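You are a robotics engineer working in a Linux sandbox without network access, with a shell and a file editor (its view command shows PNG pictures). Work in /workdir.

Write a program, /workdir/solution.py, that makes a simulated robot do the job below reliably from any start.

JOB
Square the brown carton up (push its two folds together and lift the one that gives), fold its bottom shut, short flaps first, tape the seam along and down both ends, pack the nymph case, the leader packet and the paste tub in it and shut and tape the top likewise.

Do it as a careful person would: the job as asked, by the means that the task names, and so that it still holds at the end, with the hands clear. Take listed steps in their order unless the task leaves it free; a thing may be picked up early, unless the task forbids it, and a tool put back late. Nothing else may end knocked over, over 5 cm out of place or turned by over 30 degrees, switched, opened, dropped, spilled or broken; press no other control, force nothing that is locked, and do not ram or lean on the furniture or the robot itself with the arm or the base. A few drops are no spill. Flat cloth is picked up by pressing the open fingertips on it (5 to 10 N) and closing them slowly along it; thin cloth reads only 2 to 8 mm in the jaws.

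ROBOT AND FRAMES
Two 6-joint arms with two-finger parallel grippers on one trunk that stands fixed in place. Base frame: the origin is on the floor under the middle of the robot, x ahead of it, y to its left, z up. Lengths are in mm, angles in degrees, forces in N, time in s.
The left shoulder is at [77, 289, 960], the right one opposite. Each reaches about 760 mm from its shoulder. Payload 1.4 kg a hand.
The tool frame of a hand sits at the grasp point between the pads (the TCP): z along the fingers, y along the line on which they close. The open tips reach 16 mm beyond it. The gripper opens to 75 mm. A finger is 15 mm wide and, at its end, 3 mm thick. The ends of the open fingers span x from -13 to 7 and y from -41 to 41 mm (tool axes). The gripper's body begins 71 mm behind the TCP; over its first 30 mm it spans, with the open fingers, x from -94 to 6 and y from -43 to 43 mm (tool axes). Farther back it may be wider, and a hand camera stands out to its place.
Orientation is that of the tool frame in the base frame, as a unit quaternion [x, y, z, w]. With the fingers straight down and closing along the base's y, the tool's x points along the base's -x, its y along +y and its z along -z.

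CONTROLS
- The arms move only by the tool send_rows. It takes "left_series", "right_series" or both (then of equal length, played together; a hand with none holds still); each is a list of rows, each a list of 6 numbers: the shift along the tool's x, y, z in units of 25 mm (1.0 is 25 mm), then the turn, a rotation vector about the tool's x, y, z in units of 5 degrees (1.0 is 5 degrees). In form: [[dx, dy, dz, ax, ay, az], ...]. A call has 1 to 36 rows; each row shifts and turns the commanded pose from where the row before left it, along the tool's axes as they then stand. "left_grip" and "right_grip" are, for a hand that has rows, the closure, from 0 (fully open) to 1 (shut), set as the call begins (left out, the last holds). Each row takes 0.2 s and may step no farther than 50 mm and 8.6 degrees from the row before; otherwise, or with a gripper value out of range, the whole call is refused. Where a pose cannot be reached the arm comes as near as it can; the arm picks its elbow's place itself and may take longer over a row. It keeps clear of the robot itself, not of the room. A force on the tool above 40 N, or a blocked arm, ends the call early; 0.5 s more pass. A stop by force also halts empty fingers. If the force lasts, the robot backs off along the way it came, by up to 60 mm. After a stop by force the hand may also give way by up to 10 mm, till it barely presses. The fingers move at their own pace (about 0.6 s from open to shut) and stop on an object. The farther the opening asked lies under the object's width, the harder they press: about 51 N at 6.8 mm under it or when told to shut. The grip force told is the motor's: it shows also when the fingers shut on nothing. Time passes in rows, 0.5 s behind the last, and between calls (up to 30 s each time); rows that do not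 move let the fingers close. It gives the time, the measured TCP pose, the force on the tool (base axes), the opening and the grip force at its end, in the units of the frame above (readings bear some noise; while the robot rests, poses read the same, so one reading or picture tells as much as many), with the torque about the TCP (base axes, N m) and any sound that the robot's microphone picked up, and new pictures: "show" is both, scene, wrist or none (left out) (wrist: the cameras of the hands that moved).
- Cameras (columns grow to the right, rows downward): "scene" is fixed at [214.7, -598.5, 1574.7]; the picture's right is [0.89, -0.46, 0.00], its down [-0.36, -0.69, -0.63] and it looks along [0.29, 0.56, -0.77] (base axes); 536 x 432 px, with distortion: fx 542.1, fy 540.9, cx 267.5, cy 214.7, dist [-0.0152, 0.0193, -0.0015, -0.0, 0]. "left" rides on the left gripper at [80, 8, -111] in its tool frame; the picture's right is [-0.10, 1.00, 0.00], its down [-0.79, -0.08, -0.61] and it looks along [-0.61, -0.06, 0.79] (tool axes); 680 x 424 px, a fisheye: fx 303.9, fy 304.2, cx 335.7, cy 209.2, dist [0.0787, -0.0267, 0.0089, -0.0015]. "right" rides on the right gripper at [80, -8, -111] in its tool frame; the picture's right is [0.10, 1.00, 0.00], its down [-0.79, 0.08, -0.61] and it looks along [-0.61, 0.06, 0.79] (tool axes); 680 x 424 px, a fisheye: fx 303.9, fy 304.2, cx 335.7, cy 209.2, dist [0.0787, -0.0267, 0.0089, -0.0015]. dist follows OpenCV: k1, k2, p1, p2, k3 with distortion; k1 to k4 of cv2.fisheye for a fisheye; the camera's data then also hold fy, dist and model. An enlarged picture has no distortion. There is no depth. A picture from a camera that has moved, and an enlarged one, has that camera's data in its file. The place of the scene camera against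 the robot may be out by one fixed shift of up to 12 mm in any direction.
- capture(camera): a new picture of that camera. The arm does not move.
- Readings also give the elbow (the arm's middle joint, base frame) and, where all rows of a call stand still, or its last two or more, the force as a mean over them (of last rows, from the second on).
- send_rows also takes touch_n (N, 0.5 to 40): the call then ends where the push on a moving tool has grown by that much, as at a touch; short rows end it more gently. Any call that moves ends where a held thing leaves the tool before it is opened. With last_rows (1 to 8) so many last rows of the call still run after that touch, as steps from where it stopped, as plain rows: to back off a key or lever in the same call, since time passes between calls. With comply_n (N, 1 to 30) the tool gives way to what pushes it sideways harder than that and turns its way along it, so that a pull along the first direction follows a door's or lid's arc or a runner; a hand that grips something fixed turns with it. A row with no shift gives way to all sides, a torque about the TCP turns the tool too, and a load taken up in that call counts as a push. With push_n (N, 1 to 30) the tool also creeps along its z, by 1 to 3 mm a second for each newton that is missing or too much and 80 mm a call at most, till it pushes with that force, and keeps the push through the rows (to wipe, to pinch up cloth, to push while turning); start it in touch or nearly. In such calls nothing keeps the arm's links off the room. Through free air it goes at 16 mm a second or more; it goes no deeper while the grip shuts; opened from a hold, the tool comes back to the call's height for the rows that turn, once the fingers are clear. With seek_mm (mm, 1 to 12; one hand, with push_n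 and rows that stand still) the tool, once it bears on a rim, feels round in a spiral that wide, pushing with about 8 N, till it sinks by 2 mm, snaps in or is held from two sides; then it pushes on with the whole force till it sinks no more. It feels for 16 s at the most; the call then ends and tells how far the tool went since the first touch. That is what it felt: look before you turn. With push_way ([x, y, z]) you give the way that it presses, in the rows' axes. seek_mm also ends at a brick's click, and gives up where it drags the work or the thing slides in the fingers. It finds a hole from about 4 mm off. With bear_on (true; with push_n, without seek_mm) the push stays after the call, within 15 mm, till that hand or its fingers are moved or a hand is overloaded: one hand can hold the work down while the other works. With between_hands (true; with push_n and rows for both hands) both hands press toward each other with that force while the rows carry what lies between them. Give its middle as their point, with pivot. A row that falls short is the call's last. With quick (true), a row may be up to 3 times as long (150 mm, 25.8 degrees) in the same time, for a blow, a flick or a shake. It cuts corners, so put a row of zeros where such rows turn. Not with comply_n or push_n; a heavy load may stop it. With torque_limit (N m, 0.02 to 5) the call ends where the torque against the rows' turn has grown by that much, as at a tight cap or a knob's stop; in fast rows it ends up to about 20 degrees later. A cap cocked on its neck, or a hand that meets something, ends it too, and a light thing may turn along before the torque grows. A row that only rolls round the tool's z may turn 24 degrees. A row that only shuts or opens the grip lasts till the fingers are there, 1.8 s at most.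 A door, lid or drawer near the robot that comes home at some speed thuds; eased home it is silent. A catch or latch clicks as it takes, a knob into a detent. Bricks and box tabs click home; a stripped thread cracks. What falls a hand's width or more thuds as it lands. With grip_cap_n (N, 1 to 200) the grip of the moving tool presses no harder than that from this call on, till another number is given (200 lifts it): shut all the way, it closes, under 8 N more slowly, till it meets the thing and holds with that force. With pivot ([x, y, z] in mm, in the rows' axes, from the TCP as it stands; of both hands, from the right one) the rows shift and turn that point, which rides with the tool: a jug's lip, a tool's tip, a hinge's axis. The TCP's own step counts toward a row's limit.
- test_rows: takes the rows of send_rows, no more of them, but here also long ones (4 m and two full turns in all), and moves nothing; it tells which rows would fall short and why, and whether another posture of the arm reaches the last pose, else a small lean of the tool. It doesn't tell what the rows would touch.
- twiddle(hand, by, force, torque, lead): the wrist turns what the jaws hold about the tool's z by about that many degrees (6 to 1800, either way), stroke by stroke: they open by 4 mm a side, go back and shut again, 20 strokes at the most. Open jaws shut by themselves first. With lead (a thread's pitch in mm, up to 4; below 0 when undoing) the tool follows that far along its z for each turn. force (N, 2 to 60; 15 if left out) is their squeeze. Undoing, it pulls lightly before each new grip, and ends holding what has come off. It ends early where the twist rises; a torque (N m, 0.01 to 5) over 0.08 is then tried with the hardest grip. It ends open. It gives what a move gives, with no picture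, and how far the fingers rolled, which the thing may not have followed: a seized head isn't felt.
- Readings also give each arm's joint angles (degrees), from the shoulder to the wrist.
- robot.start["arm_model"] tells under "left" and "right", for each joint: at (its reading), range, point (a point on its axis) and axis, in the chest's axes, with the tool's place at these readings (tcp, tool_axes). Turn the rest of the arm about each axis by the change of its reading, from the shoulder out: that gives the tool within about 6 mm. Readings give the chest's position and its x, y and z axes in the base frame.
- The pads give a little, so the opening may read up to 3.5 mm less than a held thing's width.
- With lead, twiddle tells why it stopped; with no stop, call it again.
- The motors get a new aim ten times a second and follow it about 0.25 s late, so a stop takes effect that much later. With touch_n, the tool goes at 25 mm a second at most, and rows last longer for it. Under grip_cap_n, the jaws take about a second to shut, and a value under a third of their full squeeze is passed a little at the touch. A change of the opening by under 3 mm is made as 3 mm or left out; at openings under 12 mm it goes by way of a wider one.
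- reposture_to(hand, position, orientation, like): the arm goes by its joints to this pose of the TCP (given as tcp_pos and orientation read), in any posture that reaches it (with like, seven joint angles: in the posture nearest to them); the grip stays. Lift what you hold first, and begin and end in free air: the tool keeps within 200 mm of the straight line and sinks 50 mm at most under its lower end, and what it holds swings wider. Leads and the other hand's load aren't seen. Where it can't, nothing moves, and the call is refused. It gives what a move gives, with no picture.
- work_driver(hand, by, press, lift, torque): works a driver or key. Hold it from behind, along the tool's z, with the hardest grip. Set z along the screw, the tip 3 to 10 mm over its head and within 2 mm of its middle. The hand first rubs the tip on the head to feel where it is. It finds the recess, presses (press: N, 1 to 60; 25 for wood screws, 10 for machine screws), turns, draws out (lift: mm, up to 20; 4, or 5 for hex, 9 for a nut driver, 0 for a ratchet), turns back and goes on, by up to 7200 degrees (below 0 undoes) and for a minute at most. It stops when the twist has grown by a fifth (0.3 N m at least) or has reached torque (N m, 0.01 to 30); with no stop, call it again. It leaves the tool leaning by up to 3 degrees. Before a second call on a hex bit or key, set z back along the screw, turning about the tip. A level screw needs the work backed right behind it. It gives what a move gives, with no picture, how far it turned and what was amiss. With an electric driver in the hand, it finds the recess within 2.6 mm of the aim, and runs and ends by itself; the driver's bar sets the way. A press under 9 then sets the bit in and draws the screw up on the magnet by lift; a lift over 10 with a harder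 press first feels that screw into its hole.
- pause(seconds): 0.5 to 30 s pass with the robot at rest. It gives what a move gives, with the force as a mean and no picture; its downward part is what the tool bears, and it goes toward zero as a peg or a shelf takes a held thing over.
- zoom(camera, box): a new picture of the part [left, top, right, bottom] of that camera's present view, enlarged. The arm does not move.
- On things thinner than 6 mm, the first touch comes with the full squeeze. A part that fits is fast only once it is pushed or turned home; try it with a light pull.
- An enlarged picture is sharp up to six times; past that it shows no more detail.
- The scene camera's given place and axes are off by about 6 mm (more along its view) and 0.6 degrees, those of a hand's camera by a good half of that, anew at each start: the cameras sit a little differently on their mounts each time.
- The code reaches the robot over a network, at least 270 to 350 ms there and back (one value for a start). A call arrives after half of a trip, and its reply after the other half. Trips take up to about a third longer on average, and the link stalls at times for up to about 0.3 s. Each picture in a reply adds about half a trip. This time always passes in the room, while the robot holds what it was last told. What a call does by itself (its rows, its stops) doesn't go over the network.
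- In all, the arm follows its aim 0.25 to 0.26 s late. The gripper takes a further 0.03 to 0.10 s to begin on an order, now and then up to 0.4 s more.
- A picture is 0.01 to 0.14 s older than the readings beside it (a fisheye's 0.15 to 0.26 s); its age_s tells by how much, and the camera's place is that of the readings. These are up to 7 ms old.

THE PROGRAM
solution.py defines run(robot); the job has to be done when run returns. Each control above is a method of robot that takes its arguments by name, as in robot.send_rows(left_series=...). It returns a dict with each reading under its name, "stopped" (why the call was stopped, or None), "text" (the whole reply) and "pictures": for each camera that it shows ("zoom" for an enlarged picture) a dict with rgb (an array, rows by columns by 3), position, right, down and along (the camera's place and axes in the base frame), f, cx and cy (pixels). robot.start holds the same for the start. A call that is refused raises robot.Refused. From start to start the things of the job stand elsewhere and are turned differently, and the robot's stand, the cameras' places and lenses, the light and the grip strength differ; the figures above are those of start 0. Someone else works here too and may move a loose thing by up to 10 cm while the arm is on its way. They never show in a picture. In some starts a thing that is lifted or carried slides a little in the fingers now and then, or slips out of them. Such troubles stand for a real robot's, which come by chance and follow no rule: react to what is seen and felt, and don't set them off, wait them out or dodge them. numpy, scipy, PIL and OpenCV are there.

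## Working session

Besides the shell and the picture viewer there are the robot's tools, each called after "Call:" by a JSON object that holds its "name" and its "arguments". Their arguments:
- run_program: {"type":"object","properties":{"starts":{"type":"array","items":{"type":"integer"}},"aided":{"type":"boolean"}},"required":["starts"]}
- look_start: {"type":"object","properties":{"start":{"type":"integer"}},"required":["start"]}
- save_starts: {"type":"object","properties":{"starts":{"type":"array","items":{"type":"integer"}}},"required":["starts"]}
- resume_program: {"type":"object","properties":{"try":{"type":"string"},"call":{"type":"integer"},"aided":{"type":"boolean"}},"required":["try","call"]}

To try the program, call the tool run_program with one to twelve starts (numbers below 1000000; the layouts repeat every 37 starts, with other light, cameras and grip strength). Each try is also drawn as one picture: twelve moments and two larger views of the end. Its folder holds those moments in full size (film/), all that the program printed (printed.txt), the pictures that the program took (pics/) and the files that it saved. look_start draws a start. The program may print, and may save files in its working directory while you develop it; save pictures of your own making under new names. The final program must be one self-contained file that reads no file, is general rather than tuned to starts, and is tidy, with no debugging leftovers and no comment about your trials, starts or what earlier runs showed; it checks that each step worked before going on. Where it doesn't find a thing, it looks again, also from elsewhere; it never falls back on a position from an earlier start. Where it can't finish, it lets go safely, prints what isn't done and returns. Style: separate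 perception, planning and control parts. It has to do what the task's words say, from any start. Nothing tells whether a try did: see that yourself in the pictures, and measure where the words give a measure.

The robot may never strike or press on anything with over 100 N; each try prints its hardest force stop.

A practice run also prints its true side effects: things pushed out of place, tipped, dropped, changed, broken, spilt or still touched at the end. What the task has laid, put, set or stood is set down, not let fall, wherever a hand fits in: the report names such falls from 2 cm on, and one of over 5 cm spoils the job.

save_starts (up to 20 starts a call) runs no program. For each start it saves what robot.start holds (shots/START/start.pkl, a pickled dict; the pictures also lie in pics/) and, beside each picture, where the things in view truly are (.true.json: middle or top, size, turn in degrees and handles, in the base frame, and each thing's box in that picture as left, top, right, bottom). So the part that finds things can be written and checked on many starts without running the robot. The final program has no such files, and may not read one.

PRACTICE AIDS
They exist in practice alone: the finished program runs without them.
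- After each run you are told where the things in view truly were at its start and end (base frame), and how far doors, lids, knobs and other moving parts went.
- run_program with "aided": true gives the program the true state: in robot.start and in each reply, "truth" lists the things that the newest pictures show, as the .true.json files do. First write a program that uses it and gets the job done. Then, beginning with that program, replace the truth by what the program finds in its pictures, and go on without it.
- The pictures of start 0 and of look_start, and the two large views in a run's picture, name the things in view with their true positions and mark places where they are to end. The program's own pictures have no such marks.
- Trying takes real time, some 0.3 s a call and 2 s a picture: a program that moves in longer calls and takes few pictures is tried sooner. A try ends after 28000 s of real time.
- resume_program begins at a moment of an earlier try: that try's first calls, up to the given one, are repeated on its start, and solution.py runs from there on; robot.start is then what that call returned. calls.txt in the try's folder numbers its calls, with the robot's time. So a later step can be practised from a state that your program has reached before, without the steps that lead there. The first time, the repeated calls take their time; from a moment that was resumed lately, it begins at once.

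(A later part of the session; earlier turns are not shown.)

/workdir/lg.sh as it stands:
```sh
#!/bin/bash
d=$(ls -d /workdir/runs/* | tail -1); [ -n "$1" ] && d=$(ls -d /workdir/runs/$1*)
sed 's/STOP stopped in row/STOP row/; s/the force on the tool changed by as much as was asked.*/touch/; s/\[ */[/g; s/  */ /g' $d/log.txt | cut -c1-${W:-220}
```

```bash
cd /workdir; cat dev/rig.py dev/log.py dev/stub.py dev/main.py
```

```text
# ---------------------------------------------------------------- control: moving the arms

class Rig:
    """Moves the arms along paths of absolute poses, trimmed for the sag of the soft joints."""

    def __init__(self, robot):
        self.robot = robot
        self.last = robot.start
        self.sent = {h: self.pose(h) for h in HANDS}
        self.trim = {h: np.eye(4) for h in HANDS}
        self.heard = ''

    def pose(self, hand):
        R = Rotation.from_quat(self.last[hand + '_orientation']).as_matrix()
        return pose(self.last[hand + '_tcp_pos'], R)

    def width(self, hand):
        return self.last[hand + '_gripper_width']

    def tip(self, hand, T):
        """Where the fingertips are in the frame T."""
        return apply(inv(T), tip_of(self.pose(hand)))

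    def trimmed(self, hand, T):
        return pose(pos(T) + pos(self.trim[hand]), self.trim[hand][:3, :3] @ T[:3, :3])

    def aim(self, hand):
        """The pose last asked of the hand."""
        T, trim = self.sent[hand], self.trim[hand]
        return pose(pos(T) - pos(trim), trim[:3, :3].T @ T[:3, :3])

    def note(self, reply):
        self.last = reply
        self.heard += str(reply.get('heard', ''))

    def listen(self):
        """The sounds since the last time."""
        heard, self.heard = self.heard, ''
        return heard

    def view(self, hand):
        reply = self.robot.capture(camera=hand)
        self.seen(hand, reply)  #DEV
        return View(reply['pictures'][hand], self.pose(hand), hand, self.width(hand))

    def wait(self, seconds):
        self.note(self.robot.pause(seconds=seconds))

    def send(self, paths, grips=None, **options):
        """Plays one row for each commanded pose; returns why it stopped, if it did."""
        args = {h + '_grip': float(g) for h, g in (grips or {}).items()}
        for hand, path in paths.items():
            steps = [inv(A) @ B for A, B in zip([self.sent[hand]] + path, path)]
            args[hand + '_series'] = [np.r_[pos(S) / 25, rotvec(S) / 5].tolist() for S in steps]
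        lag = {h: pos(self.pose(h)) - pos(self.sent[h]) for h in paths}
        self.note(self.robot.send_rows(**args, **options))
        stopped = self.last['stopped'] or next((k for k in self.last if 'out of reach' in k), None)
        for hand, path in paths.items():
            if 'is now the measured one' in (stopped or ''):
                self.sent[hand] = self.pose(hand)
            elif stopped:
                path = [self.sent[hand]] + path
                fine = [blend(A, B, t) for A, B in zip(path, path[1:]) for t in np.linspace(0, 1, 11)]
                here = shifted(self.pose(hand), -lag[hand])
                self.sent[hand] = min(fine, key=lambda T: np.hypot(*gap(T, here)))
            else:
                self.sent[hand] = path[-1]
        trace(self, paths)  #DEV
        return stopped

    def follow(self, paths, grips=None, step=35.0, turn=8.0, **options):
        """Moves the hands together through their lists of poses."""
        paths = {h: [self.trimmed(h, T) for T in path] for h, path in paths.items()}
        rows = {h: [] for h in paths}
        before = {h: self.sent[h] for h in paths}
        for k in range(max(map(len, paths.values()))):
            goal = {h: path[min(k, len(path) - 1)] for h, path in paths.items()}
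            gaps = [gap(before[h], goal[h]) for h in paths]
            n = max(1, math.ceil(max(max(d / step, a / turn) for d, a in gaps)))
            for h in paths:
                rows[h] += [blend(before[h], goal[h], (i + 1) / n) for i in range(n)]
            before = goal
        for i in range(0, len(next(iter(rows.values()))), 36):
            stopped = self.send({h: r[i:i + 36] for h, r in rows.items()}, grips, **options)
            if stopped:
                return stopped
        return None

    def move(self, goals, grips=None, **options):
        return self.follow({h: [T] for h, T in goals.items()}, grips, **options)

    def travel(self, goals, grips=None, **options):
        """Moves through free air by the joints, so that none of them runs into its limit."""
        paths = {h: by_joints(h, self.aim(h), reachable(h, T, 4)) for h, T in goals.items()}
        return self.follow(paths, grips, **options)

    def go(self, hand, *path, grip=None, **options):
        return self.follow({hand: list(path)}, None if grip is None else {hand: grip}, **options)

    def nudge(self, hand, v, **options):
        return self.go(hand, shifted(self.aim(hand), v), **options)

    def lift(self, hand, height, **options):
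        return self.go(hand, reachable(hand, up(self.aim(hand), height), 4), **options)

    def settle(self, goals, within=2.0, tries=2, **options):
        """Goes to poses in free air and trims the commands till the readings agree."""
        if any(np.hypot(*gap(self.aim(h), T)) > 0.5 for h, T in goals.items()):
            if self.move(goals, **options):
                return False
        for _ in range(tries):
            off = {h: T for h, T in goals.items() if np.hypot(*gap(self.pose(h), T)) > within}
            if not off:
                break
            for h in off:
                here, sent = self.pose(h), self.sent[h]
                lead = pose(np.clip(pos(sent) - pos(here), -30, 30), sent[:3, :3] @ here[:3, :3].T)
                self.trim[h] = blend(self.trim[h], lead, 0.9)
            self.move(off)
        return True

    def drag(self, paths):
        """Draws a thing along under the fingertips, till the readings say that they have arrived."""
        self.follow({h: dragging(h, path) for h, path in paths.items()}, step=10)
        for _ in range(2):
            short = {h: (tip_of(path[-1]) - tip_of(self.pose(h))) * (1, 1, 0) for h, path in paths.items()}
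            if max(map(np.linalg.norm, short.values())) > 6:
                self.move({h: shifted(self.aim(h), short[h]) for h in paths}, step=8)
        self.follow({h: [up(path[-1], 8), up(path[-1], 90)] for h, path in paths.items()}, step=20)

    def touch(self, hand, v, newtons=3.0):
        """Moves by v at most, till the hand meets something."""
        return bool(self.nudge(hand, v, step=10, touch_n=newtons))

    def grip(self, hand, closure, newtons=200):
        self.send({hand: [self.sent[hand]]}, {hand: closure}, grip_cap_n=newtons)
        return self.width(hand)

import builtins, pickle
np.set_printoptions(precision=1, suppress=True, linewidth=200)
_LOG = open('log.txt', 'w'); _REC = open('rec.pkl', 'wb'); SEEN=[]; _N=[0]
def log(*a): builtins.print(*a, file=_LOG, flush=True)
def I(v): return ','.join(str(int(round(x))) for x in v)
def dump(*a): pickle.dump(a,_REC); _REC.flush()
def trace(g, hands):
    import sys
    r = g.last; s = ''; f=sys._getframe(1)
    while f.f_locals.get('self') is g: f=f.f_back
    dump('move',dict(g.sent),{k:v for k,v in r.items() if k not in('pictures','text','truth')},f.f_code.co_name,f.f_lineno,dict(g.trim))
    for h in hands:
        P, A = g.pose(h), g.aim(h)
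        s += f" {h[0]} {I(pos(P))} d{I(pos(P)-pos(A))} r{I(rotvec(P@inv(A)))} F{I(r[h+'_force'])} w{g.width(h):.0f} m{joints(h,g.sent[h])[1]:.0f}"
    st = str(r['stopped'] or '')
    st = ('touch' if 'changed by as much' in st else '!STOP '+st[:110]) if st else ''
    extra = ['!'+l[:12]+l[-90:] for l in r['text'].split('\n') if any(k in l for k in ('fell short', 'falls short', 'out of reach'))]
    log(f"#{r['clock']:.0f} {f.f_code.co_name}{s} {st} {' '.join(extra)[:150]} {r.get('heard','')}")
def seen(g,hand,reply):
    T={t['name']:t for t in reply.get('truth',[])}; SEEN.append(T); _N[0]=g
    dump('view',hand,g.pose(hand),g.width(hand),T,g.last['clock'],{h:g.pose(h) for h in HANDS})
def merged(views):
    T={}
    for v in views: T.update(SEEN[v.id])
    return T
def record(fn,views,args,res):
    dump('call',fn,[v.id for v in views],args,tuple(res) if isinstance(res,tuple) else res)
    log('  >',fn,args[0] if fn=='find_item' else '',show(res)); return res
def show(r):
    if r is None: return 'None'
    if isinstance(r,tuple): return show(r[0])+f' sh{r[1]:.0f} S{I(r[2])} L{I(r[3])}'
    if r.shape==(4,4):
        k=0 if abs(r[2,0])<0.7 else 1
        return I(pos(r))+f' yaw{heading(r[:3,k]):.0f}'
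    return I(r)
def true_flat(views):
    T=merged(views)
    if 'brown carton' in T:
        t=T['brown carton']; return placed(*t['centre'][:2],TABLE,t['yaw']+90)@pose((0,-70,0))
    for n,y in (('brown carton back wall',-70),('brown carton left wall',100)):
        if n in T:
            t=T[n]; return placed(*t['centre'][:2],TABLE,heading(t['axis'])+180)@pose((0,-y,0))
def true_gun(views,guess):
    t=merged(views).get('red tape gun')
    return None if t is None else placed(*t['centre'],t['yaw'])@pose(-GUN_MIDDLE)
def true_item(views,name,guess):
    t=merged(views).get(name)
    if t is None: return None
    yaw=t['yaw']
    if guess is not None: yaw=heading(guess[:3,0])+(0 if name==TUB else wrap(yaw-heading(guess[:3,0]),180))
    return placed(*t['centre'],yaw)
def true_carton(views,guess):
    T={k.replace('brown carton','c'):v for k,v in merged(views).items()}
    ws=[k for k in ('c left wall','c right wall','c back wall') if k in T]
    if not ws: return None
    w=T[ws[0]]['now']; w=180-w if 'back' in ws[0] else w
    if w<45: return None
    loc={'c':(70*cos(w),72*sin(w),0),'c back wall':(-70*cos(w),-72*sin(w),0),'c left wall':(102,0,0),'c right wall':(-102,0,0)}
    ks=[k for k in loc if k in T]
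    if len(ks)<2: return None
    A=np.array([loc[k] for k in ks],float); B=np.array([T[k]['centre'] for k in ks])
    R=Rotation.align_vectors(np.vstack([B-B.mean(0),150*vec(*T[ws[0]]['axis'])]),np.vstack([A-A.mean(0),150*Z]))[0].as_matrix()
    K=pose(B.mean(0)-R@A.mean(0),R); e='bottom'; sh=90-w; names=('left','right')
    if K[:3,2]@guess.pose[:3,2]<0: K=K@pose(R=rot(Y,180)); e='top'; sh=-sh; names=names[::-1]
    f=lambda n,d: T.get(f'c {n} {e} flap',{'now':d})['now']
    tilt=np.linalg.norm(rotvec(rot(Z,-heading((K[:3,:3]@guess.pose[:3,:3].T)[:,0]))@K[:3,:3]@guess.pose[:3,:3].T))
    if tilt>3: log('  ! tilt',round(tilt))
    if tilt>25: return None
    return Carton(K,sh,tuple(f(n,d) for n,d in zip(names,guess.shorts)),tuple(f(n,d) for n,d in zip(('front','back'),guess.longs)),guess.legs)
def true_roller(view,carton,guess):
    g=_N[0]; t=SEEN[view.id].get('red tape gun')
    if t is None:
        r=g.robot.capture(camera='left'); dump('skip'); t={t['name']:t for t in r.get('truth',[])}.get('red tape gun')
    if t is None: return None
    U=g.pose('left')@inv(TAPING_GRASP)
    a=unit(apply(U,(-235.5,33.5,0))-apply(U,GUN_MIDDLE)); b=unit(vec(*t['handles'][0])-vec(*t['centre']))
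    R=from_rotvec(np.degrees(np.cross(a,b)))@U[:3,:3]
    log('   guess',I(guess))
    return apply(inv(carton.pose),vec(*t['centre'])-R@GUN_MIDDLE)
def snap(g,tag,cam='scene'):
    r=g.robot.capture(camera=cam); dump('skip'); T={t['name'].replace('brown carton','c'):t for t in r.get('truth',[])}
    f=lambda n: '%.0f'%T[n]['now'] if n in T else '-'
    log('  snap',tag,'w',f('c left wall'),f('c right wall'),*[e[0]+' '+'/'.join(f(f'c {n} {e} flap') for n in ('left','right','front','back')) for e in ('bottom','top')],*[I(T[k]['centre']) for k in ('c left wall','c right wall') if k in T])
from collections import namedtuple
class Carton(namedtuple('Carton','pose shear shorts longs legs',defaults=(0.0,(0.0,0.0),(0.0,0.0),0.0))):
    def offset(self): return -HALF_SHORT*sin(self.shear)
class View:
    def __init__(s,pic,tcp,hand,width): s.pic,s.tcp,s.hand,s.width=pic,tcp,hand,width; s.id=len(SEEN)-1
def find_flat(views): return record('find_flat',views,(),true_flat(views))
def find_gun(views,guess=None): return record('find_gun',views,(guess,),true_gun(views,guess))
def find_item(views,name,guess=None): return record('find_item',views,(name,guess),true_item(views,name,guess))
def fit_carton(views,guess,steady=False): return record('fit_carton',views,(tuple(guess),steady),true_carton(views,guess))
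def find_roller(view,carton,guess): return record('find_roller',[view],(tuple(carton),guess),true_roller(view,carton,guess))
class Ground:
    def __init__(s,views,loose):
        record('Ground',views,(loose,),None); t=merged(views)['scrap tray']['centre']
        s.tray=vec(*t[:2]); s.edge=t[0]-185; s.back=t[0]+125
    def room(s,P):
        q=np.abs(P-s.tray)-(42,52)
        r=np.abs(P-s.tray+(0,200))-(55,55)
        return min((P[:,0]-s.edge).min(),np.linalg.norm(np.maximum(q,0),axis=1).min(),np.linalg.norm(np.maximum(r,0),axis=1).min(),(P[:,1]-(s.tray[1]-340)).min(),(s.tray[0]+np.where(P[:,1]<s.tray[1]+20,70,330)-P[:,0]).min())
Rig.seen=seen
def run(robot):
    import traceback
    job=Job(robot); steps=job.steps(); first=0
    if STATE:
        S=pickle.loads(bytes.fromhex(STATE)); first=S['k']
        job.rig.sent,job.rig.trim=S['sent'],S['trim']; job.gun.home=S['home']
        for k,v in S['bench'].items(): setattr(job.bench,k,v)
        if job.bench.carton is not None: job.bench.carton=Carton(*job.bench.carton)
        job.bench.ground=Ground.__new__(Ground); job.bench.ground.__dict__=S['ground']
    if 'experiment' in globals(): steps[first]=('exp',lambda: experiment(job))
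    for k,(name,step) in list(enumerate(steps))[first:LAST]:
        b=job.bench
        if k:
            job.rig.wait(0.5)
            dump('state',dict(k=k,clock=job.rig.last['clock'],sent=job.rig.sent,trim=job.rig.trim,home=job.gun.home,ground=b.ground.__dict__,bench=dict(flat=b.flat,gun=b.gun,carton=None if b.carton is None else tuple(b.carton),spot=b.spot,items=b.items)))
        log('==',k,name)
        try: step()
        except Exception: log('!!',traceback.format_exc()[-600:]); print('failed',name); return
    log('== done')
```

```bash
cd /workdir; sed -n 1,330p dev/job.py
```

```text
# ---------------------------------------------------------------- control: the steps of the job

OPEN, SHUT = {h: 0.0 for h in HANDS}, {h: 1.0 for h in HANDS}


class Stuck(Exception):
    """A step could not be done."""


def closure(width):
    return float(np.clip(1 - width / 75, 0, 1))


class Bench:
    """Knows where things are and looks again when they are needed."""

    def __init__(self, rig):
        self.rig = rig
        self.ground = self.flat = self.gun = self.carton = self.spot = None
        self.items = {}

    def overview(self, stations):
        views = []
        for station in stations:
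            self.rig.travel({h: surveying(h, *station) for h in HANDS}, OPEN)
            views += [self.rig.view(h) for h in HANDS]
        return views

    def watch(self, target, hands=HANDS, **how):
        self.rig.travel({h: watching(h, target, **how) for h in hands}, {h: 0.0 for h in hands})
        return [self.rig.view(h) for h in hands]

    def survey(self):
        views = []
        for stations in (OVERVIEW, SECOND_OVERVIEW):
            views += self.overview(stations)
            self.flat, self.gun = find_flat(views), find_gun(views)
            self.items = {name: find_item(views, name) for name in SIZE}
            if all(T is not None for T in (self.flat, self.gun, *self.items.values())):
                break
        else:
            raise Stuck('the carton, the gun or an item is not to be seen')
        loose = [footprint(self.flat, FLAT_SIZE), self.gun_footprint()]
        self.ground = Ground(views, loose + [footprint(A, SIZE[n]) for n, A in self.items.items()])
        self.spot = work_spot(self.ground.edge, self.ground.back)

    def gun_footprint(self):
        return footprint(self.gun @ pose(GUN_MIDDLE), (310, 125))

    def see(self, what, find, target, hands=HANDS):
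        """Looks at a place, then from elsewhere, then over the whole table, till find gives a result."""
        for look in (lambda: self.watch(target, hands), lambda: self.watch(target, hands, slant=35, distance=330),
                     lambda: self.overview(OVERVIEW)):
            found = find(look())
            if found is not None:
                return found
        raise Stuck(f'the {what} is not to be seen')

    def see_flat(self):
        self.flat = self.see('flat carton', find_flat, pos(self.flat))
        return self.flat

    def see_gun(self):
        self.gun = self.see('tape gun', find_gun, apply(self.gun, GUN_MIDDLE), ('left',))
        return self.gun

    def see_item(self, name):
        self.items[name] = self.see(name, lambda views: find_item(views, name), pos(self.items[name]), ('right',))
        return self.items[name]

    def see_carton(self, **expected):
        guess = self.carton._replace(**expected)
        self.carton = self.see('carton', lambda views: fit_carton(views, guess), pos(guess.pose) + 30 * Z)
        return self.carton

    def room(self, points, beside=()):
        """How far these points lie from the table's edge and from all that stands on it but the things named."""
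        others = [footprint(A, SIZE[n]) for n, A in self.items.items() if n not in beside]
        if self.flat is not None and 'carton' not in beside:
            others.append(footprint(self.flat, FLAT_SIZE))
        if self.carton is not None:
            others.append(footprint(self.carton.pose, (220, 160)))
        return min([self.ground.room(points)] + [distance(points, other) for other in others])


class Items:
    """Handles the three items with the right hand."""

    def __init__(self, rig, bench):
        self.rig, self.bench = rig, bench

    def drag_nearer(self, name):
        """Draws an item that is too far to grasp toward the arm, with the fingertips on its top."""
        rig, A = self.rig, self.bench.items[name]
        outline, inward = footprint(A, SIZE[name]), heading(shoulder('right') - pos(A))
        options = []
        for turn in range(-75, 76, 15):
            room = 30.0
            for length in range(20, 260, 20):
                v = rot(Z, inward + turn) @ X * length
                room = min(room, self.bench.room(outline + v[:2], [name]) + max(0, 40 - length) / 2)
                near = np.linalg.norm((pos(A) + v - shoulder('right'))[:2]) < GRASP_REACH
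                options.append((min(room, 15) * 10 + 100 * near - 0.2 * length - 0.3 * abs(turn)
                                - np.linalg.norm((pos(A) + v - shoulder('right'))[:2]) * (not near) / 2, tuple(v)))
                if near:
                    break
        v = vec(*max(options)[1])
        log('drag', name, I(pos(A)), I(v), round(max(options)[0]))  #DEV
        rig.travel({'right': drag_pose(name, A, 60)}, {'right': 1})
        rig.settle({'right': drag_pose(name, A, 15)}, tries=1)
        rig.drag({'right': [drag_pose(name, shifted(A, t * v)) for t in np.linspace(0, 1, 5)]})
        self.bench.items[name] = shifted(A, v)

    def pick(self, name, offset=0.0):
        """Takes an item; returns the hand's pose in the item's frame."""
        rig, bench, width = self.rig, self.bench, SIZE[name][1]
        A = bench.see_item(name)
        for _ in range(8):
            G = item_grasp(name, A, offset)
            if G is None:
                self.drag_nearer(name)
                A = bench.see_item(name)
                continue
            rig.travel({'right': up(G, 60)}, {'right': 0})
            rig.settle({'right': up(G, 45)}, tries=1)
            seen = find_item([rig.view('right')], name, A)
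            if seen is None:
                rig.lift('right', 80)
                A = bench.see_item(name)
                continue
            moved, A = gap(A, seen), seen
            bench.items[name] = A
            if moved[0] > 20 or moved[1] > 15 or item_grasp(name, A, offset) is None:
                continue
            G = A @ min(item_grasps(name, offset), key=lambda T: gap(A @ T, G)[1])
            rig.settle({'right': up(G, 22)}, tries=1)
            if not rig.go('right', G, step=10) and abs(rig.grip('right', 1, 25) - width) < 6:
                rig.go('right', up(G, 45), step=15)
                if abs(rig.width('right') - width) < 6:
                    return inv(A) @ G
            rig.grip('right', 0)
            rig.lift('right', 70)
            A = bench.see_item(name)
        raise Stuck(f'the {name} could not be picked up')

    def holding(self, name):
        return abs(self.rig.width('right') - SIZE[name][1]) < 6

    def in_the_way(self, name, zone):
        return distance(footprint(self.bench.items[name], SIZE[name]), zone) < 15

    def free_place(self, name, zone, grasp):
        A, best = self.bench.items[name], (-np.inf, None)
        for x in np.arange(self.bench.ground.edge + 40, 620, 20):
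            for y in np.arange(-520, -100, 20):
                away = vec(x, y, 0) - shoulder('right') * vec(1, 1, 0)
                if not 200 < np.linalg.norm(away) < GRASP_REACH:
                    continue
                for yaw in (heading(away), heading(away) + 75, heading(away) - 75):
                    B = placed(x, y, A[2, 3], yaw + heading(A[:3, 0]) - heading((A @ grasp)[:3, 0]) + 180)
                    outline = footprint(B, SIZE[name])
                    room = min(self.bench.room(outline, [name]), distance(outline, zone), 40)
                    score = room - 0.03 * gap(A, B)[0] - 0.02 * gap(A, B)[1]
                    if score > best[0] and margin('right', B @ grasp, up(B @ grasp, 60)) > 5:
                        best = score, B
        return best[1]

    def set_aside(self, name, zone):
        rig, items = self.rig, self.bench.items
        grasp = self.pick(name)
        B = self.free_place(name, zone, grasp)
        log('aside', name, show(items[name]), show(B))  #DEV
        rig.travel({'right': up(B @ grasp, 45)}, step=25)
        if self.holding(name):
            rig.settle({'right': up(B @ grasp, 15)}, tries=1)
            rig.go('right', up(B @ grasp, -3), step=8)
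            items[name] = B
        rig.grip('right', 0)
        rig.go('right', up(B @ grasp, 45))
        rig.lift('right', 50)

    def clear(self, zone):
        """Brings all items within reach, but away from where the carton will be handled."""
        items = self.bench.items
        for _ in range(14):
            far = [n for n in items if item_grasp(n, items[n], STOWAGE[n][0]) is None]
            names = far + [n for n in items if self.in_the_way(n, zone)]
            if not names:
                return
            name = min(names, key=lambda n: np.linalg.norm(pos(items[n]) - shoulder('right')))
            if name in far:
                self.bench.see_item(name)
                self.drag_nearer(name)
            else:
                self.set_aside(name, zone)
            self.bench.see_item(name)
        raise Stuck('the items could not be brought within reach and out of the way')

    def stow(self, name):
        """Lays an item on the carton's middle strip, which the short flaps leave free."""
        rig, bench = self.rig, self.bench
        offset, _, _, foot = STOWAGE[name]
        for _ in range(3):
            C = bench.carton.pose
            rig.travel({'left': parked('left')})
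            self.pick(name, offset)
            over = stowing_pose(name, C, 150)
            via = reachable('right', tip_at(vec(C[0, 3] - 20, C[1, 3] - 190, tip_of(over)[2]), rig.aim('right')[:3, :3]))
            rig.travel({'right': via}, step=25)
            rig.travel({'right': over}, step=25)
            rig.settle({'right': over}, tries=1)
            if not self.holding(name):
                continue
            rig.go('right', stowing_pose(name, C, 100), step=15)
            rig.settle({'right': stowing_pose(name, C, 45)}, step=15)
            rig.touch('right', Z * (foot + SIZE[name][2] - GRIP_DEPTH - 50), 4)
            rig.grip('right', closure(SIZE[name][1] + 10))
            rig.go('right', *[stowing_pose(name, C, z) for z in (60, 100, 150)], step=20)
            del bench.items[name]
            bench.see_carton()
            return
        raise Stuck(f'the {name} could not be packed')


class Gun:
    """Handles the tape gun with the left hand."""

    def __init__(self, rig, bench):
        self.rig, self.bench = rig, bench
        self.home = None
        self.in_hand = False
        self.free_trim = np.eye(4)
        self.bias = np.zeros(4)

    def take(self, grasp):
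        rig, bench = self.rig, self.bench
        for _ in range(4):
            U = bench.see_gun()
            rig.travel({'left': up(U @ grasp, 90)}, {'left': 0})
            rig.settle({'left': up(U @ grasp, 60)}, tries=1)
            seen = find_gun([rig.view('left')], U)
            if seen is not None and gap(seen, U)[0] < 30:
                bench.gun = U = seen
                rig.settle({'left': up(U @ grasp, 40)}, tries=1)
                self.free_trim = rig.trim['left']
                if not rig.go('left', U @ grasp, step=15) and 17 < rig.grip('left', 1) < 27:
                    self.in_hand = True
                    return U
                rig.grip('left', 0)
            rig.lift('left', 90)
        raise Stuck('the tape gun could not be picked up')

    def release(self, U, grasp):
        rig = self.rig
        rig.trim['left'] = self.free_trim
        rig.go('left', up(U @ grasp, -2), step=10)
        rig.grip('left', 0.2)
        self.in_hand, self.bench.gun = False, U
        rig.go('left', up(U @ grasp, 50), reachable('left', up(U @ grasp, 110)))

    def bearing(self, U, grasp):
        return loaded('left', U @ grasp, [(GUN_WEIGHT * Z, apply(U, (-130, 48, 0)))])

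    def lay(self, goal):
        """Moves the lying gun to another place on the table."""
        for _ in range(3):
            U = self.take(CARRY_GRASP)
            if self.home is None:
                self.home = U
            middle = pose(GUN_MIDDLE)
            path = [up(blend(U @ middle, goal @ middle, t), 12) @ inv(middle) for t in np.linspace(0, 1, 6)]
            self.rig.go('left', *[self.bearing(P, CARRY_GRASP) for P in path], step=20, turn=5)
            self.release(goal, CARRY_GRASP)
            off = gap(self.bench.see_gun() @ middle, goal @ middle)
            if off[0] < 25 and off[1] < 12:
                return
        raise Stuck('the tape gun could not be laid in place')

    def roller(self, C):
        """Where the readings put the roller on the carton, and the gun's pitch."""
        U = inv(C) @ self.rig.pose('left') @ inv(TAPING_GRASP)
        return np.r_[pos(U), heading((-U[0, 0], -U[2, 0]))]

    def to(self, C, x, z, pitch, push=(0, 0), step=8.0, pressed=None, gain=0.6):
        """Moves the roller in the seam's plane; what it misses across the push is made up next time."""
        goal = vec(x, 0, z, pitch)
        aim = goal + self.bias
        if self.rig.go('left', taping_pose(C, aim[:3], aim[3], push), step=step, turn=4):
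            raise Stuck('the tape gun was stopped')
        free = vec(pressed != 'wall', 1, pressed != 'top', 1)
        self.bias = np.clip(self.bias + gain * free * (goal - self.roller(C)), -25, 25)

    def sighted(self, C):
        """The carton's frame, shifted so that the readings give the roller's place as it is seen."""
        view = self.rig.view('right')
        carton = fit_carton([view], self.bench.carton, steady=True)
        if carton is None:
            return C
        self.bench.carton = carton
        read = self.rig.pose('left') @ inv(TAPING_GRASP)
        seen = find_roller(view, carton, apply(inv(C), pos(read)))
        return C if seen is None else shifted(carton.pose, pos(read) - apply(carton.pose, seen))

    def tape(self):
        """Lays one strip up the near end, along the seam and down the far end, and cuts it."""
        rig, C = self.rig, self.bench.carton.pose
        wall, top = HALF_LONG + BOARD + ROLLER, SHUT_FACE + ROLLER
        U = self.take(TAPING_GRASP)
        self.bias = np.zeros(4)
        rig.go('left', self.bearing(up(U, 170), TAPING_GRASP), step=15)
        rig.travel({'left': taping_pose(C, (-60, 260, 105), 92)}, step=25, turn=6)
        rig.go('left', taping_pose(C, (-140, 130, 95), 92), step=25)
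        self.to(C, -142, 72, 92, step=15, gain=0.9)
        self.to(C, -128, 62, 92)
        C = self.sighted(C)
        self.to(C, -134, 40, 92)
        self.to(C, -134, -5, 92, step=12)
        rig.listen()
        self.to(C, -wall, -5, 92, (4, 0), 6, 'wall')
        for z in (20, 42):
            self.to(C, -wall, z, 92, (4, 1.5), 8, 'wall')
        log('near', rig.listen())  #DEV
        self.to(C, -wall, 56, 92, (1.5, 0), 8, 'wall')
        self.to(C, -108, top + 8, 92)
        self.to(C, -90, top + 6, 92)
        self.to(C, -88, top, 92, (0, -8), 8, 'top')
        for x in (-84, -56, -28):
            C = self.sighted(C)
            self.to(C, x, top, 92, (2.5, -8), 8, 'top')
        log('top', rig.listen())  #DEV
```

```bash
cd /workdir; sed -n 330,620p dev/job.py
```

```text
        log('top', rig.listen())  #DEV
        self.leave_seam()
        for x, pitch in ((5, 80), (38, 63), (68, 49)):
            self.to(C, x, top, pitch, (2.5, -7), 8, 'top')
        self.steady()
        C = self.sighted(C)
        self.to(C, 96, top, 39, (2.5, -7), 8, 'top')
        log('top2', rig.listen())  #DEV
        C = self.sighted(C)
        self.to(C, wall, top - 2, 37, (1.5, -2), 8, 'top')
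        self.to(C, wall + 9, 48, 36)
        self.to(C, wall, 36, 36, (-4, 0), 8, 'wall')
        for z in (15, -8):
            self.to(C, wall, z, 37, (-4, -1), 8, 'wall')
        log('far', rig.listen())  #DEV
        for pitch in (45, 55, 63):
            self.to(C, wall, -8, pitch, (-4, 0), 8, 'wall')
            if 'snap' in rig.listen():
                log('snap', pitch)  #DEV
                break
        self.to(C, wall + 22, 5, pitch)
        self.to(C, wall + 18, 100, 72, step=20)
        rig.lift('right', 90, step=20)
        self.put_down()

    def leave_seam(self):
        """Once the tape holds the flaps, the right hand makes way."""
        C = self.bench.carton.pose
        self.rig.go('right', hold_pose(C, SHUT_FACE + 12, 18), step=12)
        self.rig.go('right', hold_pose(C, SHUT_FACE + 18, -90), step=20)

    def steady(self):
        """The right hand holds the carton beside the seam, against the push on the far end."""
        C = self.bench.carton.pose
        self.rig.go('right', shifted(steady_pose(C, 25), -50 * C[:3, 1]), steady_pose(C, 18), step=20)
        self.rig.go('right', steady_pose(C, 0, 12), step=10)

    def put_down(self):
        U = gun_ready(self.bench.ground.edge)
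        self.rig.travel({'left': self.bearing(up(U, 185), TAPING_GRASP)}, step=25, turn=6)
        self.rig.go('left', self.bearing(up(U, 20), TAPING_GRASP), step=20)
        self.release(U, TAPING_GRASP)


class Job:
    def __init__(self, robot):
        self.rig = Rig(robot)
        self.bench = Bench(self.rig)
        self.items = Items(self.rig, self.bench)
        self.gun = Gun(self.rig, self.bench)

    def place(self, z):
        x, y, yaw = self.bench.spot
        return placed(x, y, z, yaw)

    def flat_place(self):
        y = min(self.bench.gun_footprint()[:, 1].min() - FOLD - 130, 70)
        return placed(min(np.clip(self.bench.spot[0] + 45, 0, 445), self.bench.ground.back - 135), y, TABLE, 0)

    def make_room(self):
        self.bench.survey()
        F, goal = self.bench.flat, self.flat_place()
        swept = [footprint(blend(F, goal, t), FLAT_SIZE) for t in np.linspace(0.3, 1, 8)]
        fingers = footprint(goal @ pose((0, -FOLD - 25, 0)), (90, 60))
        self.items.clear(np.vstack(swept + [fingers, footprint(self.place(TABLE), (310, 240))]))

    def fetch_flat(self):
        """Slides the flat carton to where both hands reach its folds, with its bottom flaps near."""
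        rig, goal = self.rig, self.flat_place()
        for _ in range(9):
            F = self.bench.see_flat()
            turn = -heading(F[:3, 0])
            if gap(F, goal)[0] < 18 and abs(turn) < 6:
                return F
            turn = np.clip(turn, -50, 50)
            end = pose(pos(goal), rot(Z, turn) @ F[:3, :3])
            at = {h: (F[:3, :3].T @ rot(Z, -turn / 2) @ vec(-30, 92 * SIDE[h], 0))[:2] for h in HANDS}
            rig.travel({h: up(slide_pose(h, F, at[h]), 70) for h in HANDS}, SHUT)
            rig.settle({h: up(slide_pose(h, F, at[h]), 18) for h in HANDS}, tries=1)
            rig.drag({h: [slide_pose(h, blend(F, end, t), at[h]) for t in np.linspace(0, 1, 7)] for h in HANDS})
            self.bench.flat = end
        raise Stuck('the flat carton could not be slid into reach')

    def meet_folds(self, F, height):
        """Brings the left fingertips to the foot of their fold and the right ones to the middle of theirs."""
        rig = self.rig

        def beside(clear, z):
            return {h: fold_pose(h, F, SIDE[h] * (FOLD + clear), z[h]) for h in HANDS}

        rig.travel(beside(16, dict(left=90, right=90)), SHUT)
        rig.settle(beside(16, dict(left=18, right=18)), tries=1)
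        level = {}
        for h, lift in (('left', 2.0), ('right', height)):
            rig.touch(h, -35 * Z)
            level[h] = min(rig.tip(h, F)[2], 6) + lift
            rig.nudge(h, 14 * Z)
        rig.move(beside(12, {h: level[h] + 2 for h in HANDS}), step=8)
        for inward in (4, 4, 12):
            steps = {h: Z * (level[h] - rig.tip(h, F)[2]) - inward * SIDE[h] * F[:3, 1] for h in HANDS}
            rig.move({h: shifted(rig.aim(h), steps[h]) for h in HANDS}, step=4)
        return {h: apply(inv(F), tip_of(rig.aim(h)))[1:] + (5 * SIDE[h], 0) for h in HANDS}

    def open_folds(self, F, height):
        """Pushes the two folds together, lifts the right one and leads its wall past upright."""
        rig, tips = self.rig, self.meet_folds(F, height)
        hinge = tips['right'] + (2 * HALF_SHORT, -4)

        def squeeze(hand, force, lift=0.0):
            push = -SIDE[hand] * force * F[:3, 1] - Z * (hand == 'left')
            return pressing(hand, fold_pose(hand, F, *tips[hand] + (0, lift * (hand == 'right'))), push)

        def span():
            return np.linalg.norm(rig.tip('left', F) - rig.tip('right', F))

        rig.follow({h: [squeeze(h, *p) for p in ((5, 0), (12, 0), (18, 5), (20, 24))] for h in HANDS}, step=4, turn=2)
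        held, opened = span(), False
        if held > 2 * FOLD - 35:
            rig.move({'left': squeeze('left', 12), 'right': squeeze('right', 16, 45)}, step=4, turn=2)
            log('folds', round(held), round(span()))  #DEV
            rig.move({'left': squeeze('left', 4), 'right': wall_pose(F, hinge, 45)}, step=4, turn=2)
            rig.go('right', wall_pose(F, hinge, 54), wall_pose(F, hinge, 62), step=8)
            opened = span() < held - 20
            log('folds', round(held), round(span()))  #DEV
        if opened:
            for _ in range(2):
                rig.go('right', *[wall_pose(F, hinge, a) for a in np.linspace(65, 118, 11)])
                rig.wait(30)
                snap(rig, 'max')  #DEV
                rig.go('right', *[wall_pose(F, hinge, a) for a in np.linspace(110, 50, 6)])
                snap(rig, 'rest')  #DEV
        elif held > 2 * FOLD - 35:
            rig.follow({h: [squeeze(h, 10, 24), squeeze(h, 3, 3)] for h in HANDS}, step=8, turn=3)
        clear = {h: up(shifted(rig.aim(h), 22 * SIDE[h] * F[:3, 1]), 12) for h in HANDS}
        rig.move(clear, step=12)
        rig.move({h: reachable(h, fold_pose(h, F, SIDE[h] * (FOLD + 25), 190)) for h in HANDS})
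        return opened

    def square(self):
        bench = self.bench
        for height in (6.5, 8.0, 5.0, 7.0, 9.5, 6.0, 3.5):
            F = self.fetch_flat()
            if self.open_folds(F, height):
                bench.flat, bench.carton = None, Carton(lying_tube(F))
                bench.see_carton()
                return
        raise Stuck('the carton did not square up')

    def stand_up(self):
        """Stands the tube on its top flaps and trues its corners."""
        rig, bench = self.rig, self.bench
        L, C = bench.carton.pose @ pose((bench.carton.offset(), 0, 0)), self.place(ON_FLAPS)
        grasp = upper_flap_grasp(15)
        entry = pose(pos(upper_flap_grasp(0)), grasp[:3, :3])
        rig.travel({'right': up(L @ backed(entry, 70), 60)}, {'right': 0.2})
        rig.settle({'right': L @ backed(entry, 60)}, tries=1)
        rig.settle({'right': L @ entry}, step=20)
        rig.go('right', L @ grasp, grip=1, step=5, grip_cap_n=200)
        rig.wait(1)
        log('pinch', rig.width('right'))  #DEV
        lifted = shifted(L, vec(0, 10, 50))
        path = [blend(lifted, up(C, 25), t) @ upper_flap_grasp(15 - 15 * t) for t in np.linspace(0, 1, 8)]
        rig.go('right', path[0], step=10)
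        rig.go('right', *path, step=20, turn=5)
        rig.settle({'right': up(C, 18) @ upper_flap_grasp(0)}, tries=1)
        rig.go('right', C @ upper_flap_grasp(0), step=8)
        rig.travel({'left': truing_pose(C, 165, 110)}, {'left': 1})
        rig.go('left', truing_pose(C, 165))
        snap(rig,'before')  #DEV
        rig.go('left', truing_pose(C, 75), step=8)
        rig.go('left', truing_pose(C, 140), step=4)
        snap(rig,'after')  #DEV
        rig.go('left', truing_pose(C, 160, 120))
        rig.grip('right', 0.5)
        rig.go('right', backed(rig.aim('right'), 70), up(backed(rig.aim('right'), 70), 40))
        bench.see_carton(pose=C, shear=0.0)

    def splay(self):
        """Bends the long flaps outward, so that the short ones pass between them."""
        rig, C = self.rig, self.bench.carton.pose

        def tips(y, z):
            return {h: splay_pose(h, C, y, z) for h in HANDS}

        rig.travel(tips(52, 150), SHUT)
        rig.settle(tips(52, 135), tries=1)
        for y, z, step in ((52, 96, 12), (84, 96, 6), (58, 100, 10), (58, 160, 30)):
            rig.move(tips(y, z), step=step)
        self.bench.see_carton()

    def fold_shorts(self):
        """Folds both short flaps far past level, so that they spring back no farther than level."""
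        rig, bench = self.rig, self.bench
        for _ in range(3):
            self.splay()
            C = bench.carton.pose
            first = min(bench.carton.shorts) - 25
            rig.travel({h: short_pose(h, C, -25, lift=62) for h in HANDS}, SHUT)
            rig.settle({h: short_pose(h, C, first) for h in HANDS}, tries=1, step=15)
            angles = [*np.arange(first + 25, 146, 15), 155]
            stopped = rig.follow({h: [short_pose(h, C, a, min(5.5, a / 4) if a < 80 else 4) for a in angles] for h in HANDS}, step=8)
            if not stopped:
                rig.wait(15)
                rig.follow({h: [short_pose(h, C, a) for a in (130, 105, 80, 55)] for h in HANDS}, step=15)
            rig.move({h: short_pose(h, C, 55, lift=70) for h in HANDS}, step=20)
            if min(bench.see_carton(shorts=(90.0, 90.0)).shorts) > 85:
                return
        raise Stuck('the short flaps do not stay down')

    def fold_longs(self):
        """Creases the long flaps one by one, then holds both down with the right hand."""
        rig, bench = self.rig, self.bench
        for side in (-1, 1):
            C = bench.carton.pose
            over = long_pose(C, side, 0, lift=60 if side > 0 else 35, inward=-12)
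            rig.travel({'left': parked('left'), 'right': over}, {'right': 1})
            rig.settle({'right': long_pose(C, side, 0, lift=22, inward=-12)}, tries=1)
            forces = (3, 6, 8, 8, 8, 8, 8, 8) if side < 0 else (3, 6, 8, 8, 8, 12, 14, 15)
            path = [long_pose(C, side, a, f, inward=5 * (side < 0 or a < 40))
                    for a, f in zip((5, 12, 20, 30, 45, 60, 75, 90), forces)]
            rig.go('right', *path, step=8)
            rig.wait(5)
            rig.go('right', long_pose(C, side, 90, lift=70), step=15)
            bench.see_carton(longs=(50.0 * (side > 0), 50.0))
        C = bench.carton.pose
        aside = watching('left', pos(C) + 50 * Z, slant=55, distance=450)
        rig.travel({'left': aside, 'right': hold_pose(C, 130, 38)}, {'right': 1})
        rig.settle({'right': hold_pose(C, 110, 38)}, tries=1)
        rig.go('right', *[hold_pose(C, *p) for p in ((80, 35, 8), (65, 28, 12), (55, 18, 14), (49, 18, 14))], step=8)
        bench.carton = fit_carton([rig.view(h) for h in HANDS], bench.carton._replace(longs=(90.0, 90.0)))

    def close_end(self):
        self.fold_shorts()
        self.fold_longs()
        self.gun.tape()
        C = self.bench.see_carton().pose
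        self.bench.watch(apply(C, (100, 0, 20)), ('left',), bearing=heading(C[:3, 0]) - 125, slant=55, distance=260)

    def turn_over(self):
        """Tips the carton onto its far end with both hands, then stands it on its bottom with the left."""
        rig, bench = self.rig, self.bench
        C, (x, y, _) = bench.carton.pose, bench.spot
        end = placed(min(x - 25, bench.ground.back - 181), y, TABLE, 5)

        def clamp(angle, force=0.0, clear=0.0, lift=0.0):
            return {h: up(clamp_pose(h, C, end, angle, force, clear), lift) for h in HANDS}

        rig.travel(clamp(0, 0, 18, 50), SHUT)
        rig.settle(clamp(0, 0, 18), tries=1, step=15)
        rig.move(clamp(0), step=5)
        angles = (0, 5, 10, 15, 22, 30, 38, 45, 52, 60, 66, 72, 78, 84, 90)
        rig.follow({h: [clamp(a, 12)[h] for a in angles] for h in HANDS}, step=8, turn=4)
        rig.move(clamp(90, 0, 18), step=6)
        rig.move({h: reachable(h, T) for h, T in clamp(90, 0, 40, 60).items()})
        lying = end @ pose((LONG_HINGE + FLAP, 0, 103.5), rot(Y, -90))
        N = bench.see_carton(pose=lying, shorts=(0.0, 0.0), longs=(0.0, 0.0), legs=90.0).pose
        C = self.place(ON_BOTTOM)
        grasp = side_flap_grasp(N, C)
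        rig.travel({'left': up(N @ backed(grasp, 52), 120), 'right': parked('right')}, {'left': 0.3})
        rig.settle({'left': N @ backed(grasp, 52)}, tries=1)
        rig.settle({'left': N @ grasp}, tries=1, step=12)
        log('pinch', rig.grip('left', 1))  #DEV
        rig.go('left', *[righting(N, C, t) @ grasp for t in np.linspace(0, 1, 9)], step=15, turn=5)
        rig.settle({'left': righting(N, C, 1) @ grasp}, tries=1)
        rig.go('left', C @ grasp, step=6)
        rig.grip('left', 0.5)
        rig.go('left', backed(rig.aim('left'), 45))
        bench.see_carton(pose=C)

    def pack(self):
        self.splay()
        for name in (CASE, PACKET, TUB):
            self.items.stow(name)

    def steps(self):
        return [('make room for the carton', self.make_room),
                ('square the carton up', self.square),
                ('stand it bottom up', self.stand_up),
                ('lay the tape gun ready', lambda: self.gun.lay(gun_ready(self.bench.ground.edge))),
                ('shut and tape the bottom', self.close_end),
                ('turn the carton over', self.turn_over),
                ('pack the items', self.pack),
                ('shut and tape the top', self.close_end),
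                ('put the tape gun back', lambda: self.gun.lay(self.gun.home))]
```

Call:
{"name": "resume_program", "arguments": {"try": "066_start10", "call": 163, "aided": true}}

```text
start 10: the program ran to its end; ended at 406 s after 31 calls; force stops 0; side effects: swap carton front bottom is still touched; swap carton back bottom is still touched; swap carton does not stay where it was left; picture: runs/067_start10/film.png
truly, at the start (base frame, mm): nymph case middle [603.0, -208.0, 743.0], turned 153.0 degrees; brown carton inside top [395.0, 180.0, 803.0], turned -90.0 degrees; leader packet middle [381.0, -120.0, 744.0], turned 108.0 degrees; paste tub middle [294.0, -128.0, 746.0], turned -130.0 degrees; brown carton left bottom flap middle [358.0, 210.0, 738.0], turned to 0.0 degrees (shut 90.0, open 0.0); brown carton front bottom flap middle [354.0, 180.0, 732.0], turned to 0.0 degrees (shut 90.0, open 0.0); brown carton left wall middle [435.0, 210.0, 738.0], turned to 2.0 degrees (shut 90.0, open 0.0); brown carton back bottom flap middle [354.0, 40.0, 741.0], turned to 0.0 degrees (shut 90.0, open 0.0); brown carton back wall middle [435.0, 40.0, 741.0], turned to 178.0 degrees (shut 90.0, open 0.0); brown carton left top flap middle [512.0, 210.0, 738.0], turned to 0.0 degrees (shut 90.0, open 0.0); brown carton front top flap middle [516.0, 180.0, 732.0], turned to 0.0 degrees (shut 90.0, open 0.0); red tape gun middle [454.0, 415.0, 759.0], turned 0.0 degrees; brown carton back top flap middle [516.0, 40.0, 741.0], turned to 0.0 degrees (shut 90.0, open 0.0); scrap tray middle [460.0, -355.0, 741.0], turned -87.0 degrees; carton leaflet middle [699.0, 110.0, 863.0], turned -90.0 degrees
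truly, at the end (base frame, mm): brown carton middle [336.0, 95.0, 918.0], turned -94.0 degrees; nymph case middle [362.0, -377.0, 743.0], turned 89.0 degrees; brown carton inside top [412.0, 90.0, 948.0], turned -94.0 degrees; leader packet middle [477.0, -218.0, 744.0], turned 85.0 degrees; paste tub middle [362.0, -240.0, 746.0], turned -153.0 degrees; brown carton left bottom flap middle [392.0, 135.0, 988.0], turned to 10.0 degrees (shut 90.0, open 0.0); brown carton right bottom flap middle [379.0, -63.0, 991.0], turned to -1.3 degrees (shut 90.0, open 0.0); brown carton front bottom flap middle [336.0, 96.0, 998.0], turned to -18.8 degrees (shut 90.0, open 0.0); brown carton right wall middle [369.0, -63.0, 914.0], turned to 39.4 degrees (shut 90.0, open 0.0); brown carton back bottom flap middle [430.0, -19.0, 988.0], turned to 1.3 degrees (shut 90.0, open 0.0); brown carton left wall middle [387.0, 139.0, 911.0], turned to 39.4 degrees (shut 90.0, open 0.0); brown carton back wall middle [420.0, -19.0, 907.0], turned to 140.6 degrees (shut 90.0, open 0.0); brown carton right top flap middle [358.0, -64.0, 837.0], turned to -1.8 degrees (shut 90.0, open 0.0); brown carton front top flap middle [322.0, 95.0, 838.0], turned to -5.1 degrees (shut 90.0, open 0.0); brown carton back top flap middle [406.0, -19.0, 827.0], turned to 5.0 degrees (shut 90.0, open 0.0); brown carton left top flap middle [376.0, 138.0, 834.0], turned to 1.2 degrees (shut 90.0, open 0.0)
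truly, parts that move: brown carton left bottom flap turns from 90 (shut) to 0 (open) degrees: 0 at the start, 0 to 21.9 on the way, 10 at the end; brown carton front bottom flap turns from 90 (shut) to 0 (open) degrees: 0 at the start, -44.5 to 1.1 on the way, -18.8 at the end; brown carton left wall turns from 90 (shut) to 0 (open) degrees: 2 at the start, 2 to 135 on the way, 39.4 at the end; brown carton back bottom flap turns from 90 (shut) to 0 (open) degrees: 0 at the start, -13 to 2.3 on the way, 1.3 at the end; brown carton back wall turns from 90 (shut) to 0 (open) degrees: 178 at the start, 45 to 178 on the way, 140.6 at the end; brown carton left top flap turns from 90 (shut) to 0 (open) degrees: 0 at the start, 0 to 3.1 on the way, 1.2 at the end; brown carton front top flap turns from 90 (shut) to 0 (open) degrees: 0 at the start, -16.2 to 2.6 on the way, -5.1 at the end; brown carton back top flap turns from 90 (shut) to 0 (open) degrees: 0 at the start, -0.5 to 16.5 on the way, 5 at the end
```

```bash
cd /workdir; W=170 ./lg.sh
```

```text
== 4 exp
#346 experiment l 479,130,999 d1,4,0 r0,0,0 F-4,0,-2 w0 m11 r 268,-38,991 d1,-1,-6 r-2,0,1 F2,1,1 w0 m52 
#348 experiment l 468,139,936 d-2,3,-2 r0,2,1 F3,-1,2 w0 m28 r 279,-47,933 d4,0,-2 r-1,-1,-1 F0,0,1 w0 m39 
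#349 experiment l 471,136,937 d1,0,-1 r0,0,0 F3,-2,1 w0 m30 r 278,-44,935 d3,2,0 r0,-1,0 F0,2,1 w0 m39 
#350 experiment l 459,125,946 d3,-1,0 r-1,0,-1 F4,0,1 w0 m30 r 291,-33,942 d2,3,0 r1,-1,0 F-1,-1,-1 w0 m43 
 snap 0 w 85 85 b 0/0/-2/-2 t 1/0/1/1 460,105,846 296,-16,846
#352 experiment l 448,118,945 d15,4,0 r1,-3,-1 F6,2,1 w0 m29 r 299,-29,941 d-6,-6,-9 r-1,1,0 F-4,-4,0 w0 m46 
 snap 15 w 85 85 b 9/8/-2/-2 t 1/0/1/1 460,106,846 317,-40,846
#354 experiment l 439,113,943 d20,5,2 r1,-5,-1 F6,2,2 w0 m30 r 305,-25,936 d-9,-9,-10 r-2,2,0 F-4,-3,0 w0 m47 
 snap 30 w 60 60 b 12/5/-4/-2 t 1/0/1/1 448,98,846 350,-80,847
#356 experiment l 428,108,937 d15,4,2 r0,-4,-1 F6,3,2 w0 m32 r 315,-19,934 d-2,-4,-2 r-1,0,0 F-6,-8,6 w0 m48 
 snap 45 w 41 41 b 10/4/-6/-1 t 1/-/-0/0 430,100,846 345,-84,846
#358 experiment l 421,100,929 d9,2,3 r0,-3,-1 F3,1,3 w0 m35 r 317,-15,920 d-1,-4,-2 r-1,0,0 F-4,-5,1 w0 m49 
 snap 60 w 33 33 b 9/3/-6/-1 t 1/-/-0/0 412,113,846 348,-79,846
#360 experiment l 422,92,918 d5,0,4 r-1,-2,-1 F3,1,4 w0 m40 r 316,-8,905 d-1,-3,-2 r-1,0,0 F-3,-5,2 w0 m49 
 snap 80 w 30 30 b 5/4/-3/-2 t 1/-/-0/-0 396,122,846 360,-77,846
#362 experiment l 424,88,904 d3,-1,6 r-1,-1,-1 F0,0,1 w0 m44 r 325,2,898 d9,6,6 r1,-3,0 F-2,-4,4 w0 m57 
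 snap 100 w 22 22 b 5/2/-3/-1 t 1/-/-0/-0 382,141,847 375,-60,847
#363 experiment l 430,91,898 d3,0,12 r-1,-2,-1 F4,4,22 w0 m47 r 336,4,896 d23,11,17 r3,-7,-2 F-2,-9,18 w0 m59 
 snap 120 w 15 15 b 5/2/-4/-1 t 1/-/-3/2 384,145,846 393,-56,846
#365 experiment l 437,94,892 d3,0,16 r-1,-2,-1 F2,3,28 w0 m49 r 340,2,891 d32,13,20 r3,-9,-2 F-2,-11,23 w0 m55 
 snap 135 w 15 15 b 5/2/-4/-1 t 1/-/-10/8 391,145,846 401,-56,846
#367 experiment l 442,95,888 d2,-3,17 r-1,-2,0 F0,2,29 w0 m50 r 331,-2,879 d28,12,14 r3,-7,-2 F0,-7,17 w0 m56 
 snap 145 w 15 15 b 16/1/-16/-1 t 1/-12/-15/14 404,148,843 415,-53,847
#369 experiment l 448,97,886 d1,-4,19 r-2,-2,1 F-2,-1,33 w0 m51 r 330,0,876 d33,19,16 r5,-8,-2 F2,-3,15 w0 m58 
 snap 155 w 16 16 b 20/0/-23/0 t 1/-14/-16/16 408,149,842 418,-52,847
 snap held w 14 14 b 22/-1/-44/2 t 2/-14/-16/16 411,150,842 427,-50,846
#404 experiment l 440,91,936 d8,-2,2 r-1,-2,0 F-3,2,-1 w0 m36 r 314,1,930 d1,5,-1 r1,0,1 F1,1,0 w0 m49 
#405 experiment l 443,91,1007 d10,-2,3 r-1,-3,0 F-3,2,-3 w0 m20 r 313,1,998 d1,4,-3 r1,-1,1 F-1,0,-2 w0 m61 
 snap rest w 39 39 b 10/-1/-19/1 t 1/-2/-5/5 387,139,911 369,-63,914
== done
```

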